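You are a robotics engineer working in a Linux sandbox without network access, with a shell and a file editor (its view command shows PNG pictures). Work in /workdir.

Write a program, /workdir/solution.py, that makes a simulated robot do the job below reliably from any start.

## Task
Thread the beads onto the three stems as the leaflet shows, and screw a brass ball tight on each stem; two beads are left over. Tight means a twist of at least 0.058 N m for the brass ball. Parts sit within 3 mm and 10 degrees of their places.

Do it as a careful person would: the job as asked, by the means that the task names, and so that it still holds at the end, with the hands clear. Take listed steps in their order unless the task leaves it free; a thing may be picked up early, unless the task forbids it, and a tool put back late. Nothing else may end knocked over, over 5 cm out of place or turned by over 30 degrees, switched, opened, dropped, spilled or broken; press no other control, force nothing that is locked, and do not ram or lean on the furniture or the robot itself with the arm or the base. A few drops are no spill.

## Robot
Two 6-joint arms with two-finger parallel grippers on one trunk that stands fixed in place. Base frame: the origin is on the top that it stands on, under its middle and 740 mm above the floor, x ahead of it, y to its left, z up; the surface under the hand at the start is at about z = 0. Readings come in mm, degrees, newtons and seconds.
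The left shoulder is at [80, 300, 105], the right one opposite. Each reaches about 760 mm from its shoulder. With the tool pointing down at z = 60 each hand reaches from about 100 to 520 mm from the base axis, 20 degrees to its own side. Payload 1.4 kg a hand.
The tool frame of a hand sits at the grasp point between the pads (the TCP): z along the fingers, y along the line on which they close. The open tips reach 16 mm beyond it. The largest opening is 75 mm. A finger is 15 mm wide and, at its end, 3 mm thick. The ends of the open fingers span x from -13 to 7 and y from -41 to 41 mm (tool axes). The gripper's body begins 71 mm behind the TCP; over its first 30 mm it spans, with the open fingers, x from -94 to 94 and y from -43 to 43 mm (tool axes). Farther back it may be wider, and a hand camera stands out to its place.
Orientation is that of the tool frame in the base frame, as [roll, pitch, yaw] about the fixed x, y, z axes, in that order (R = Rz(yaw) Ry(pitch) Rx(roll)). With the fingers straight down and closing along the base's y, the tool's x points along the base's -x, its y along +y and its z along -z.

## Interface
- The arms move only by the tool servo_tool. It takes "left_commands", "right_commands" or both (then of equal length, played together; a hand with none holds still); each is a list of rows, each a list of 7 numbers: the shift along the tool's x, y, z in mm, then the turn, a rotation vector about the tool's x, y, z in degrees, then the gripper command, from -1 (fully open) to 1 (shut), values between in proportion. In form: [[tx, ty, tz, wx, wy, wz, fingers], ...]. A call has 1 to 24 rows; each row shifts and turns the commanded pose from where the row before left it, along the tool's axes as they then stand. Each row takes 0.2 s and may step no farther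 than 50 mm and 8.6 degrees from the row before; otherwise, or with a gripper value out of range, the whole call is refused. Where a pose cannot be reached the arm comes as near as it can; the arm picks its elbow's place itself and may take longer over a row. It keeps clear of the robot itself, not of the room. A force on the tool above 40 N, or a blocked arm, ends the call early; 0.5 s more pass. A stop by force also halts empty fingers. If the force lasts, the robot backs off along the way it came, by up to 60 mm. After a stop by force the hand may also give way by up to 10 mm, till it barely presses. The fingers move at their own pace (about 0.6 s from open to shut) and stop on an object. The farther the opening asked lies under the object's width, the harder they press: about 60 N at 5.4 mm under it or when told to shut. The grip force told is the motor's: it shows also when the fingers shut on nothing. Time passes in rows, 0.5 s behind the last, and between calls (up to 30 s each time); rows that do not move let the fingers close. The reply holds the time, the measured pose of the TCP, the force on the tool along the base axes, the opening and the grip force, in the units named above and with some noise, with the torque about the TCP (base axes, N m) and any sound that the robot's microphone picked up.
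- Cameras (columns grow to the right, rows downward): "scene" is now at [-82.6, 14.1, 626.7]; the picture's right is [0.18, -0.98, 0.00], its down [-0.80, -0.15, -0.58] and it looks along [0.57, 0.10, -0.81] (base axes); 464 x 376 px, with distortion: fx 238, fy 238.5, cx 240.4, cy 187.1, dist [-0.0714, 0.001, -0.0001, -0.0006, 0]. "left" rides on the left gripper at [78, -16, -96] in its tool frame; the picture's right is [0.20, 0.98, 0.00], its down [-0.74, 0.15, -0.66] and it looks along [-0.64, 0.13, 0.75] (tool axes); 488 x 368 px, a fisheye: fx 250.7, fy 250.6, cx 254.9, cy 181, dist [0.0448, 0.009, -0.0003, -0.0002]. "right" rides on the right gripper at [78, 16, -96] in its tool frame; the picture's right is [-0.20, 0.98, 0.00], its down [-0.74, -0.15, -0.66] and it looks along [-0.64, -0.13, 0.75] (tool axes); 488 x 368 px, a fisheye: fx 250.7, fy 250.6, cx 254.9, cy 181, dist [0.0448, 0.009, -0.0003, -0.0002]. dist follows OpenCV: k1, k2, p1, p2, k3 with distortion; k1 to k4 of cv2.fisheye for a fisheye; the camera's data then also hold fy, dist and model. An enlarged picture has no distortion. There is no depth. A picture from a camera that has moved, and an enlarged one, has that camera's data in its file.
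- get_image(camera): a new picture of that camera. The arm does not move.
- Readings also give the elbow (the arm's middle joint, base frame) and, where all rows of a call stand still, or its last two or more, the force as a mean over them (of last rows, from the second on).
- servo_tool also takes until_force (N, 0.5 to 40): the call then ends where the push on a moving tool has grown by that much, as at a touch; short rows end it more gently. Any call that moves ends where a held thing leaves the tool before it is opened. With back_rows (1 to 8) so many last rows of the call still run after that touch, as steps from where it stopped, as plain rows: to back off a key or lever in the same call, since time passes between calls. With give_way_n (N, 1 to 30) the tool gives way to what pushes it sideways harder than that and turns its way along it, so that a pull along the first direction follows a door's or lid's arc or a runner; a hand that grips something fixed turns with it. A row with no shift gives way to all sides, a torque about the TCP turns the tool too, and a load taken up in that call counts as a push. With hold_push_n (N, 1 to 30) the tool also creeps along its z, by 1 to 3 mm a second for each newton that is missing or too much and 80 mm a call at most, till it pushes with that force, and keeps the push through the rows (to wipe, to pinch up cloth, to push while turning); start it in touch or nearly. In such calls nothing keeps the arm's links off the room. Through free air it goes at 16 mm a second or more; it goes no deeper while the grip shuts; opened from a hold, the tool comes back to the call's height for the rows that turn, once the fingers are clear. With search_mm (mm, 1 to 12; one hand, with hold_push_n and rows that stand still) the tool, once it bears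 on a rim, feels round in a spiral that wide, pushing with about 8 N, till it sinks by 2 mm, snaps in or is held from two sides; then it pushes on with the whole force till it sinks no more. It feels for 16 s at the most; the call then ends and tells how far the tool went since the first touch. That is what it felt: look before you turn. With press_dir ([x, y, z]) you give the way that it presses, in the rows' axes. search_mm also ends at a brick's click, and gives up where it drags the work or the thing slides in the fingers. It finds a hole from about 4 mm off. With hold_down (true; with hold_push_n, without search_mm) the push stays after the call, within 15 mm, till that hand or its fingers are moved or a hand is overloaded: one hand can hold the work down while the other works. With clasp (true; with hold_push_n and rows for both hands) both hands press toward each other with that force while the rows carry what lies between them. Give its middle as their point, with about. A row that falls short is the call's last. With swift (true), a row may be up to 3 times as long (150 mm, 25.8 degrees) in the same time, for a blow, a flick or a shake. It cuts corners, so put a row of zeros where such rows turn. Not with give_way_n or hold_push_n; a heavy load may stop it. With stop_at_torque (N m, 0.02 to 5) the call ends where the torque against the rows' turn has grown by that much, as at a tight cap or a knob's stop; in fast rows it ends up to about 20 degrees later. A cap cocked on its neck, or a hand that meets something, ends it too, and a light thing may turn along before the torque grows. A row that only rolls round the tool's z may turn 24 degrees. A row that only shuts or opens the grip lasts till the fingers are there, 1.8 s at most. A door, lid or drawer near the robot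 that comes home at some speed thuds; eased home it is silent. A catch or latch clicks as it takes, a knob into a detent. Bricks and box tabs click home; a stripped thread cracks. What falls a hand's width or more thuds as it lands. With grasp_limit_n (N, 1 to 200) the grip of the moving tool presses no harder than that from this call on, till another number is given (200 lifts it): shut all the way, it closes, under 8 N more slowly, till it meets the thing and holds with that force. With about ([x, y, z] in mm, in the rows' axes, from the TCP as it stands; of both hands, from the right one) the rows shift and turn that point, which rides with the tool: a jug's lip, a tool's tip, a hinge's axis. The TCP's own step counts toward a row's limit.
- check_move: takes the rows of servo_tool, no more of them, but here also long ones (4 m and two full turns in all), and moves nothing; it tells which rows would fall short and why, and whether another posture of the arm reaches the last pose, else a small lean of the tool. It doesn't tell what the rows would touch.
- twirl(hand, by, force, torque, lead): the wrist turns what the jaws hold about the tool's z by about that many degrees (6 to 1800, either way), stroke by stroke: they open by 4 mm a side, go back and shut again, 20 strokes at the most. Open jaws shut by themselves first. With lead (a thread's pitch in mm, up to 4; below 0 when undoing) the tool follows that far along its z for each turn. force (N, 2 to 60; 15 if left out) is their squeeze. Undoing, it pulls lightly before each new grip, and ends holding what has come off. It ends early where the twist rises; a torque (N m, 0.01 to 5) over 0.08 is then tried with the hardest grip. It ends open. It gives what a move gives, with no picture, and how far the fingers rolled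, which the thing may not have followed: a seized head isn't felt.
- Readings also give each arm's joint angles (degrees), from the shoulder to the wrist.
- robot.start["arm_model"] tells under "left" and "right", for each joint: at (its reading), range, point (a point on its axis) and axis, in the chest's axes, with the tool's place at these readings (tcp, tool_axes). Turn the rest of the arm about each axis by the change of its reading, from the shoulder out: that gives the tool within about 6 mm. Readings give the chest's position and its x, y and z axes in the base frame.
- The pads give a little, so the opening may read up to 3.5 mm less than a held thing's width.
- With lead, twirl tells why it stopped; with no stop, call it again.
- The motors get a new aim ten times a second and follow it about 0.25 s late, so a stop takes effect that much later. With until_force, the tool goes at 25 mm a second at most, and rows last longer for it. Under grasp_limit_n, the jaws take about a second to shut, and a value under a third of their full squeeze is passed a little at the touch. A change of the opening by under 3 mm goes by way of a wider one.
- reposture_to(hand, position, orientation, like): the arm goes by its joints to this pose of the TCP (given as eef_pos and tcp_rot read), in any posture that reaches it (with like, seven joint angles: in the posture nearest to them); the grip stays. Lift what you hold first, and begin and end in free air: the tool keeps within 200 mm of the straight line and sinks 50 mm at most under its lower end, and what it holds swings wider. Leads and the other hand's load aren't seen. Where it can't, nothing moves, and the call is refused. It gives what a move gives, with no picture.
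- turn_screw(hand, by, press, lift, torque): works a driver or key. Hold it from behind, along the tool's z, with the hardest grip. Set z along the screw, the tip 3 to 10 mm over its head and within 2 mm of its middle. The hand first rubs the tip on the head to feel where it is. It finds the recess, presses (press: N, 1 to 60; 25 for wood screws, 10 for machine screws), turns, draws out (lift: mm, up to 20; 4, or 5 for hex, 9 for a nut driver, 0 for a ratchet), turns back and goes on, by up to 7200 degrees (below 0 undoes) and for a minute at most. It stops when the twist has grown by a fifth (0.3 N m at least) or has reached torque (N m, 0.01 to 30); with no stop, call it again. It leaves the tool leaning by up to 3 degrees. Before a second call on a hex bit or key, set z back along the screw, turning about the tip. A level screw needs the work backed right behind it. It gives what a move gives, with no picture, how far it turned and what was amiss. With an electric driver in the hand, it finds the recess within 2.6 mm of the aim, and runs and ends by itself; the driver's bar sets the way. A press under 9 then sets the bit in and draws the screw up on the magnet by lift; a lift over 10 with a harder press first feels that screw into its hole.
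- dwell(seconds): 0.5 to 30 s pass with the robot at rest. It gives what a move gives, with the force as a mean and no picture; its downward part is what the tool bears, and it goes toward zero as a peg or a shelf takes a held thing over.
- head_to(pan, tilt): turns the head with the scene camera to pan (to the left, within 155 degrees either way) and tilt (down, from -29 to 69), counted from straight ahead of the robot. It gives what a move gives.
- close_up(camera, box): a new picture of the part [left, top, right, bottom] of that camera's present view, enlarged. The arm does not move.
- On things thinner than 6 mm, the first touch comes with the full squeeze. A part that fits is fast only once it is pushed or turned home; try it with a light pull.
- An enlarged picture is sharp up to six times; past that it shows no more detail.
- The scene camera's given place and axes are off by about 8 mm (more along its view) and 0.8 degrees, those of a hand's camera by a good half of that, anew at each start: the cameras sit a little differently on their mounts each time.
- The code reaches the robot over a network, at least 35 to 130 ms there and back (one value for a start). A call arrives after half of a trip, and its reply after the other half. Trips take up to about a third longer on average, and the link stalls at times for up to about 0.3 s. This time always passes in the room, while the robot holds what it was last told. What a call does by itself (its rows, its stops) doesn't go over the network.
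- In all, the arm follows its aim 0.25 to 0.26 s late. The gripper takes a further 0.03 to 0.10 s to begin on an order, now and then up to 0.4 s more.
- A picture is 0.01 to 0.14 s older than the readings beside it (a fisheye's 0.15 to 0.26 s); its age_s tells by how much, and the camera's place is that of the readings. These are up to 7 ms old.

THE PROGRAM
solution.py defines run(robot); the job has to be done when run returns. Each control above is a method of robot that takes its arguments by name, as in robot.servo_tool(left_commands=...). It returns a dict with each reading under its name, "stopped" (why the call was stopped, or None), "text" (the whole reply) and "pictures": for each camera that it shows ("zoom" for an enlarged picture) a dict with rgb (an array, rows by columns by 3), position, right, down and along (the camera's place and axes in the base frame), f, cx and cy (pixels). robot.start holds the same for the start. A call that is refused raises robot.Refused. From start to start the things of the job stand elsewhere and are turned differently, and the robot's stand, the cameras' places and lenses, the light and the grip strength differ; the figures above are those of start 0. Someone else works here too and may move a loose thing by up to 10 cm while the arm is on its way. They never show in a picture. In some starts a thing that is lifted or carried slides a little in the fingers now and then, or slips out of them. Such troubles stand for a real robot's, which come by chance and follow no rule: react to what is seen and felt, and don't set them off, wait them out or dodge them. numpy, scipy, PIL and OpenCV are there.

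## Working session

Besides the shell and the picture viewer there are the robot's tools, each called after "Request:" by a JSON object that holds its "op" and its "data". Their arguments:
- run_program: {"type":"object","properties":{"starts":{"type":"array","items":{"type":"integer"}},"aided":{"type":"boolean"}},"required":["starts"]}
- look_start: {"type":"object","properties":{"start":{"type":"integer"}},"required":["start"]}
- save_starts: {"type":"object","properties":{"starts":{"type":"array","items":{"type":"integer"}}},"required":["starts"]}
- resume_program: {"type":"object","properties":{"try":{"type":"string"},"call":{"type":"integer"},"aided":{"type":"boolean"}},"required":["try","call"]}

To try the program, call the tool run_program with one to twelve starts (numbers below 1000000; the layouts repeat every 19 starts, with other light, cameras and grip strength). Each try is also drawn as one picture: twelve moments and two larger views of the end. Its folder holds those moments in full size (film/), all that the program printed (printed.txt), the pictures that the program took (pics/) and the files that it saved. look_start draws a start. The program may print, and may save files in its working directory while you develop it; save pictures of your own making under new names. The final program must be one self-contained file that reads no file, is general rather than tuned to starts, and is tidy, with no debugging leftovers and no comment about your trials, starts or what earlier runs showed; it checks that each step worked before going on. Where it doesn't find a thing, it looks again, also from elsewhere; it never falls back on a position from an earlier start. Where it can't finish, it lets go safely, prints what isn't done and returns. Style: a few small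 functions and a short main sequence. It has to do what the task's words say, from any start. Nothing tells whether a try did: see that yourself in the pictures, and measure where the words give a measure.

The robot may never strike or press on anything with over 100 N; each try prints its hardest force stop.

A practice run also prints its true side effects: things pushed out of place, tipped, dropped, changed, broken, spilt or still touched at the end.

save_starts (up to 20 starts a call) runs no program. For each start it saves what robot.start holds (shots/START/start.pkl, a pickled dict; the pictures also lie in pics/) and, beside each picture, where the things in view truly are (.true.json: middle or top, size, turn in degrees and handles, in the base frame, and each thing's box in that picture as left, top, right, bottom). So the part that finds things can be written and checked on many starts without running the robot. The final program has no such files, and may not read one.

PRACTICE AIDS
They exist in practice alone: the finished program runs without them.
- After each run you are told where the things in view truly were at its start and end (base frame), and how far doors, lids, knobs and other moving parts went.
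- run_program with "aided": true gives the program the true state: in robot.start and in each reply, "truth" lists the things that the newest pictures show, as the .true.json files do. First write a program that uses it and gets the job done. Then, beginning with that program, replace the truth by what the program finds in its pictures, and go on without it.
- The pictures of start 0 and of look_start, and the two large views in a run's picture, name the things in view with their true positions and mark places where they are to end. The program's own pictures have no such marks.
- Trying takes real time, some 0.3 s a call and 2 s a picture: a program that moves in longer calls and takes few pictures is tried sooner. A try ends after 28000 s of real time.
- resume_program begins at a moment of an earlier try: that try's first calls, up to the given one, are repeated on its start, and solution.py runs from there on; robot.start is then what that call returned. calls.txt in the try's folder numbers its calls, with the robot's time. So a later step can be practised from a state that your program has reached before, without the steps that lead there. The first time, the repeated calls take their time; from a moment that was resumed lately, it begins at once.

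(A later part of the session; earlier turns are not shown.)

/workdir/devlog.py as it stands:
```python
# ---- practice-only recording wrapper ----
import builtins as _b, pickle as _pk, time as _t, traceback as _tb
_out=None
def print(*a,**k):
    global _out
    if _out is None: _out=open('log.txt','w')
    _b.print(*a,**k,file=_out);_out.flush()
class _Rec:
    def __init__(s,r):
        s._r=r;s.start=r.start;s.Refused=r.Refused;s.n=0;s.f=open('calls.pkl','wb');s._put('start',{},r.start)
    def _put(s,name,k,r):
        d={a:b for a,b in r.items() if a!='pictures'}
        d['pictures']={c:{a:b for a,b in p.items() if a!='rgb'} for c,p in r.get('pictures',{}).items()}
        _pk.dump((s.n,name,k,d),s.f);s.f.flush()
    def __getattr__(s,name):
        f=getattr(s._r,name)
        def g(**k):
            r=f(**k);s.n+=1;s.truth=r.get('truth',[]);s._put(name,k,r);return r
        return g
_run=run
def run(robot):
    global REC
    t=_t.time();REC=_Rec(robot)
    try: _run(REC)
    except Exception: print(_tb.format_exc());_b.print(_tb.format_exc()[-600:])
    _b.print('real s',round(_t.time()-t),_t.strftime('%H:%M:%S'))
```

```bash
cd /workdir; cat > sb.py <<'E'
import sys,glob
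n=int(sys.argv[2]) if len(sys.argv)>2 else 6
for f in sorted(glob.glob(f'runs/{sys.argv[1]}*/log.txt')):
    L=[l.rstrip()[:170] for l in open(f) if not l.startswith(('STATE','survey')) and 'check_move' not in l];last=-1
    print('=====',f.split('/')[1],[l for l in L if l.startswith('STEP')][-1:])
    for i,l in enumerate(L):
        if l.startswith(('SETBACK','Traceback')):
            print('\n'.join(L[max(last+1,i-n):i+1+(12 if l[0]=='T' else 0)]));print();last=i
E
python3 sb.py 020 7
```

```text
===== 020_start0 ["STEP 5 ('blue', 'barrel') 1 t 353.1"]
   nudge [0.46 0.8  0.65]
   nudge [ 0.46  0.8  -4.35]
   nudge [-2.74 -0.96 -1.86]
   nudge [-0.07 -0.9  -0.25]
   shut barrel 15.2 15.7
   TRUE hand ('blue', 'barrel') depth 3.1 across [-0.11 -1.98  0.21]
   fit 54 in hand 43 [-1.67  0.8   3.74] moved [-0.34  1.7  -5.45] 10.8
SETBACK the blue barrel lies askew in the fingers

   nudge [ 0.88  1.99 -4.85]
   nudge [ 0.78  0.96 -1.5 ]
   nudge [ 0.78  0.74 -1.42]
   nudge [ 0.47  0.65 -1.33]
   nudge [ 0.78  0.23 -1.34]
  plan [145.   -75.    14.74] 16 right 5.2 [120.  35.] [-1.5  0.   9. ] 30.0 False
   fit 57 look 0 [-4.53  7.1   1.1 ] [(('blue', 'barrel'), -5), (('blue', 'cube'), -7)]
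SETBACK the blue barrel is no longer where it was

STEP 5 ('blue', 'barrel') 1 t 353.1
   fit 58 scene base [0.99 0.36 0.88 0.83] [ 5.49 -0.9  -0.03 -0.   -0.   -0.15]
SETBACK no blue barrel is to be seen

===== 020_start1 ["STEP 15 ('brass', 'ball') 2 t 1097.9"]
   TRUE hand ('blue', 'barrel') depth -0.3 across [ 0.01 -0.01  0.02]
   fit 61 in hand 47 [ 0.97 -0.46  6.36] moved [ 0.21 -0.51  0.27] 1.6
   threaded [ -0.73  -0.57 -20.48] 4.2
   fit 62 on stem 98 [ 0.96 -0.31 -1.1 ]
STEP 6 ('white', 'cube') 1 t 357.8
  plan [317.43 352.88   8.15] 90 left 12.2 [100.  30.] [ 1.5  0.  11.6] 30.0 True
   fit 63 look 1 [ -5.43  18.04 -12.9 ] [(('white', 'round'), 22), (('white', 'cube'), 21), (('white', 'disc'), 12)]
SETBACK there is no way to take the white cube

   fit 64 scene base [0.97 0.17 0.72 0.88] [ 5.43  3.91 -0.52 -0.   -0.06 -0.5 ]
  plan [317.49 352.89   8.64] 92 left 12.6 [102.  30.] [ 0.   0.  11.6] 30.0 True
   fit 66 look 1 [-4.38 11.82 -9.52] [(('white', 'cube'), 25), (('white', 'round'), 22), (('white', 'disc'), 14)]
   TRUE look ('white', 'cube') depth -14.8 across [0.15 0.23 0.22]
  plan [313.12 364.71   8.51] 92 left 11.2 [ 9. 40.] [ 1.5  0.  11.6] 30.0 True
   fit 67 look 1 [17.01 -8.25 -2.76] [(('white', 'cube'), 16), (('white', 'round'), 16), (('white', 'disc'), 12)]
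   TRUE look ('white', 'cube') depth -12.7 across [-1.73 -0.26 -3.46]
SETBACK the white cube is no longer where it was

   TRUE hand ('red', 'round') depth -1.6 across [ 0.05 -0.82  0.33]
   fit 89 in hand 59 [ 1.21  0.32 10.4 ] moved [-0.37  0.15  0.26] 0.1
   threaded [ -0.23   1.24 -15.08] 5.7
   fit 90 on stem 73 [ 1.39 -0.67 -3.19]
STEP 8 ('teal', 'barrel') 1 t 622.1
  plan [ 232.87 -142.56   24.5 ] 0 right 3.5 [-10.  30.] [-1.5  0.   9. ] 30.0 False
   fit 91 look 0 [-7.19 -1.65 -1.22] [(('teal', 'round'), 2), (('teal', 'double-cone'), 2), (('teal', 'barrel'), 2), (('teal', 'disc'), 0)]
SETBACK the teal barrel is no longer where it was

   fit 123 in hand 54 [ 2.39 -0.02  9.64] moved [0.89 0.17 0.36] 9.4
   tilt 9.6 gap 9.9
  hover 8 [-2. 25.]
   fit 124 base [0.98  nan  nan 0.75] [ 0.69  1.58 -1.06]
   TRUE hand ('blue', 'cube') depth 6.1 across [-0.64  0.33 -1.2 ]
   fit 125 in hand 46 [ 0.93 -0.11  9.97] moved [-1.46 -0.09  0.32] 10.0
   tilt 10.0 gap 13.8
SETBACK the blue cube can't be lined up with its stem

   nudge [-0.02  0.58 -3.05]
   nudge [-0.02  0.58 -8.05]
   nudge [ 0.39 -0.33 -4.05]
   nudge [ 0.49 -0.34 -3.95]
   nudge [ 0.49 -0.34 -3.95]
   nudge [ 0.49 -0.34 -3.95]
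   shut cube 15.7 16.5
SETBACK the arm fell short of its aim

===== 020_start11 ["STEP 2 ('yellow', 'barrel') 0 t 202.4"]
  plan [ 406.72 -394.21    8.31] 83 right 8.6 [-87. -25.] [ 0.   0.  10.3] 30.0 True
   nudge [-1.06 -0.93  0.3 ]
   nudge [-1.06 -0.93 -4.7 ]
   nudge [ 0.46 -0.68  0.11]
   shut barrel 15.2 13.7
   TRUE hand ('yellow', 'barrel') depth -3.2 across [ 4.23 -1.22 -0.22]
   fit 31 in hand 40 [-3.4  -0.28 13.85] moved [-2.81 -0.69  3.94] 8.5
SETBACK there is no way to set the yellow barrel down

STEP 2 ('yellow', 'barrel') 0 t 195.2
   fit 32 scene base [0.99 0.62 0.88 0.75] [ 6.76 -0.2  -0.05 -0.03 -0.08 -0.64]
SETBACK there is no way to set the yellow barrel down

STEP 2 ('yellow', 'barrel') 0 t 202.4
   fit 34 scene base [0.99 0.62 0.88 0.75] [ 6.77 -0.2  -0.01 -0.   -0.   -0.64]
SETBACK there is no way to set the yellow barrel down

===== 020_start3 ["STEP 2 ('yellow', 'barrel') 0 t 394.4"]
   nudge [ 2.31 -0.73  3.21]
   nudge [-1.33  0.36 -1.22]
   nudge [ 1.83 -0.71 -1.18]
   nudge [ 1.18 -0.6  -1.67]
   stopped: stopped in row 11 (left hand): the held thing left the tool; the commanded pose is now the measured one | ['time: 133.5', "left joints allow a turn about the 
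   lowered 8.41612708548189 -0.8740343270605071
   lowered 8.41612708548189 -0.8740343270605071
SETBACK stopped in row 11 (left hand): the held thing left the tool; the commanded pose is now the measured one

   fit 46 in hand 48 [-1.39  0.38  8.14] moved [ 0.33  0.06 -0.43] 0.1
   tilt 0.4 gap 5.2
   nudge [-4.91  1.83  0.  ]
   nudge [-0.34  0.88  1.7 ]
   nudge [-1.29 -2.38  0.61]
   nudge [-1.07 -2.81  0.62]
   nudge [-1.  -2.8  0.5]
SETBACK the yellow barrel can't be lined up with its stem

   fit 59 in hand 46 [2.51 0.34 4.68] moved [ 0.49 -0.11 -0.57] 0.5
   tilt 0.9 gap 10.9
  hover 8 [30. 31.]
   fit 60 base [0.98 0.79 0.91 0.81] [-0.05  0.24  0.93]
   TRUE hand ('yellow', 'barrel') depth -1.2 across [ 0.22 -0.35  0.2 ]
   fit 61 in hand 43 [2.69 0.27 4.41] moved [ 0.17 -0.08 -0.27] 0.2
   tilt 0.4 gap 5.8
SETBACK the yellow barrel can't be lined up with its stem

   fit 76 in hand 39 [-0.7   0.52  7.92] moved [0.04 0.21 0.  ] 0.3
   tilt 0.6 gap 3.3
  hover 8 [20. 30.]
   fit 77 base [0.99 0.79 0.94 0.77] [ 0.26 -0.2   0.14]
   TRUE hand ('yellow', 'barrel') depth -0.6 across [ 0.21 -0.02  0.47]
   fit 78 in hand 39 [-0.7   0.54  7.83] moved [ 0.    0.02 -0.09] 0.1
   tilt 0.6 gap 3.5
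SETBACK the yellow barrel can't be lined up with its stem
```

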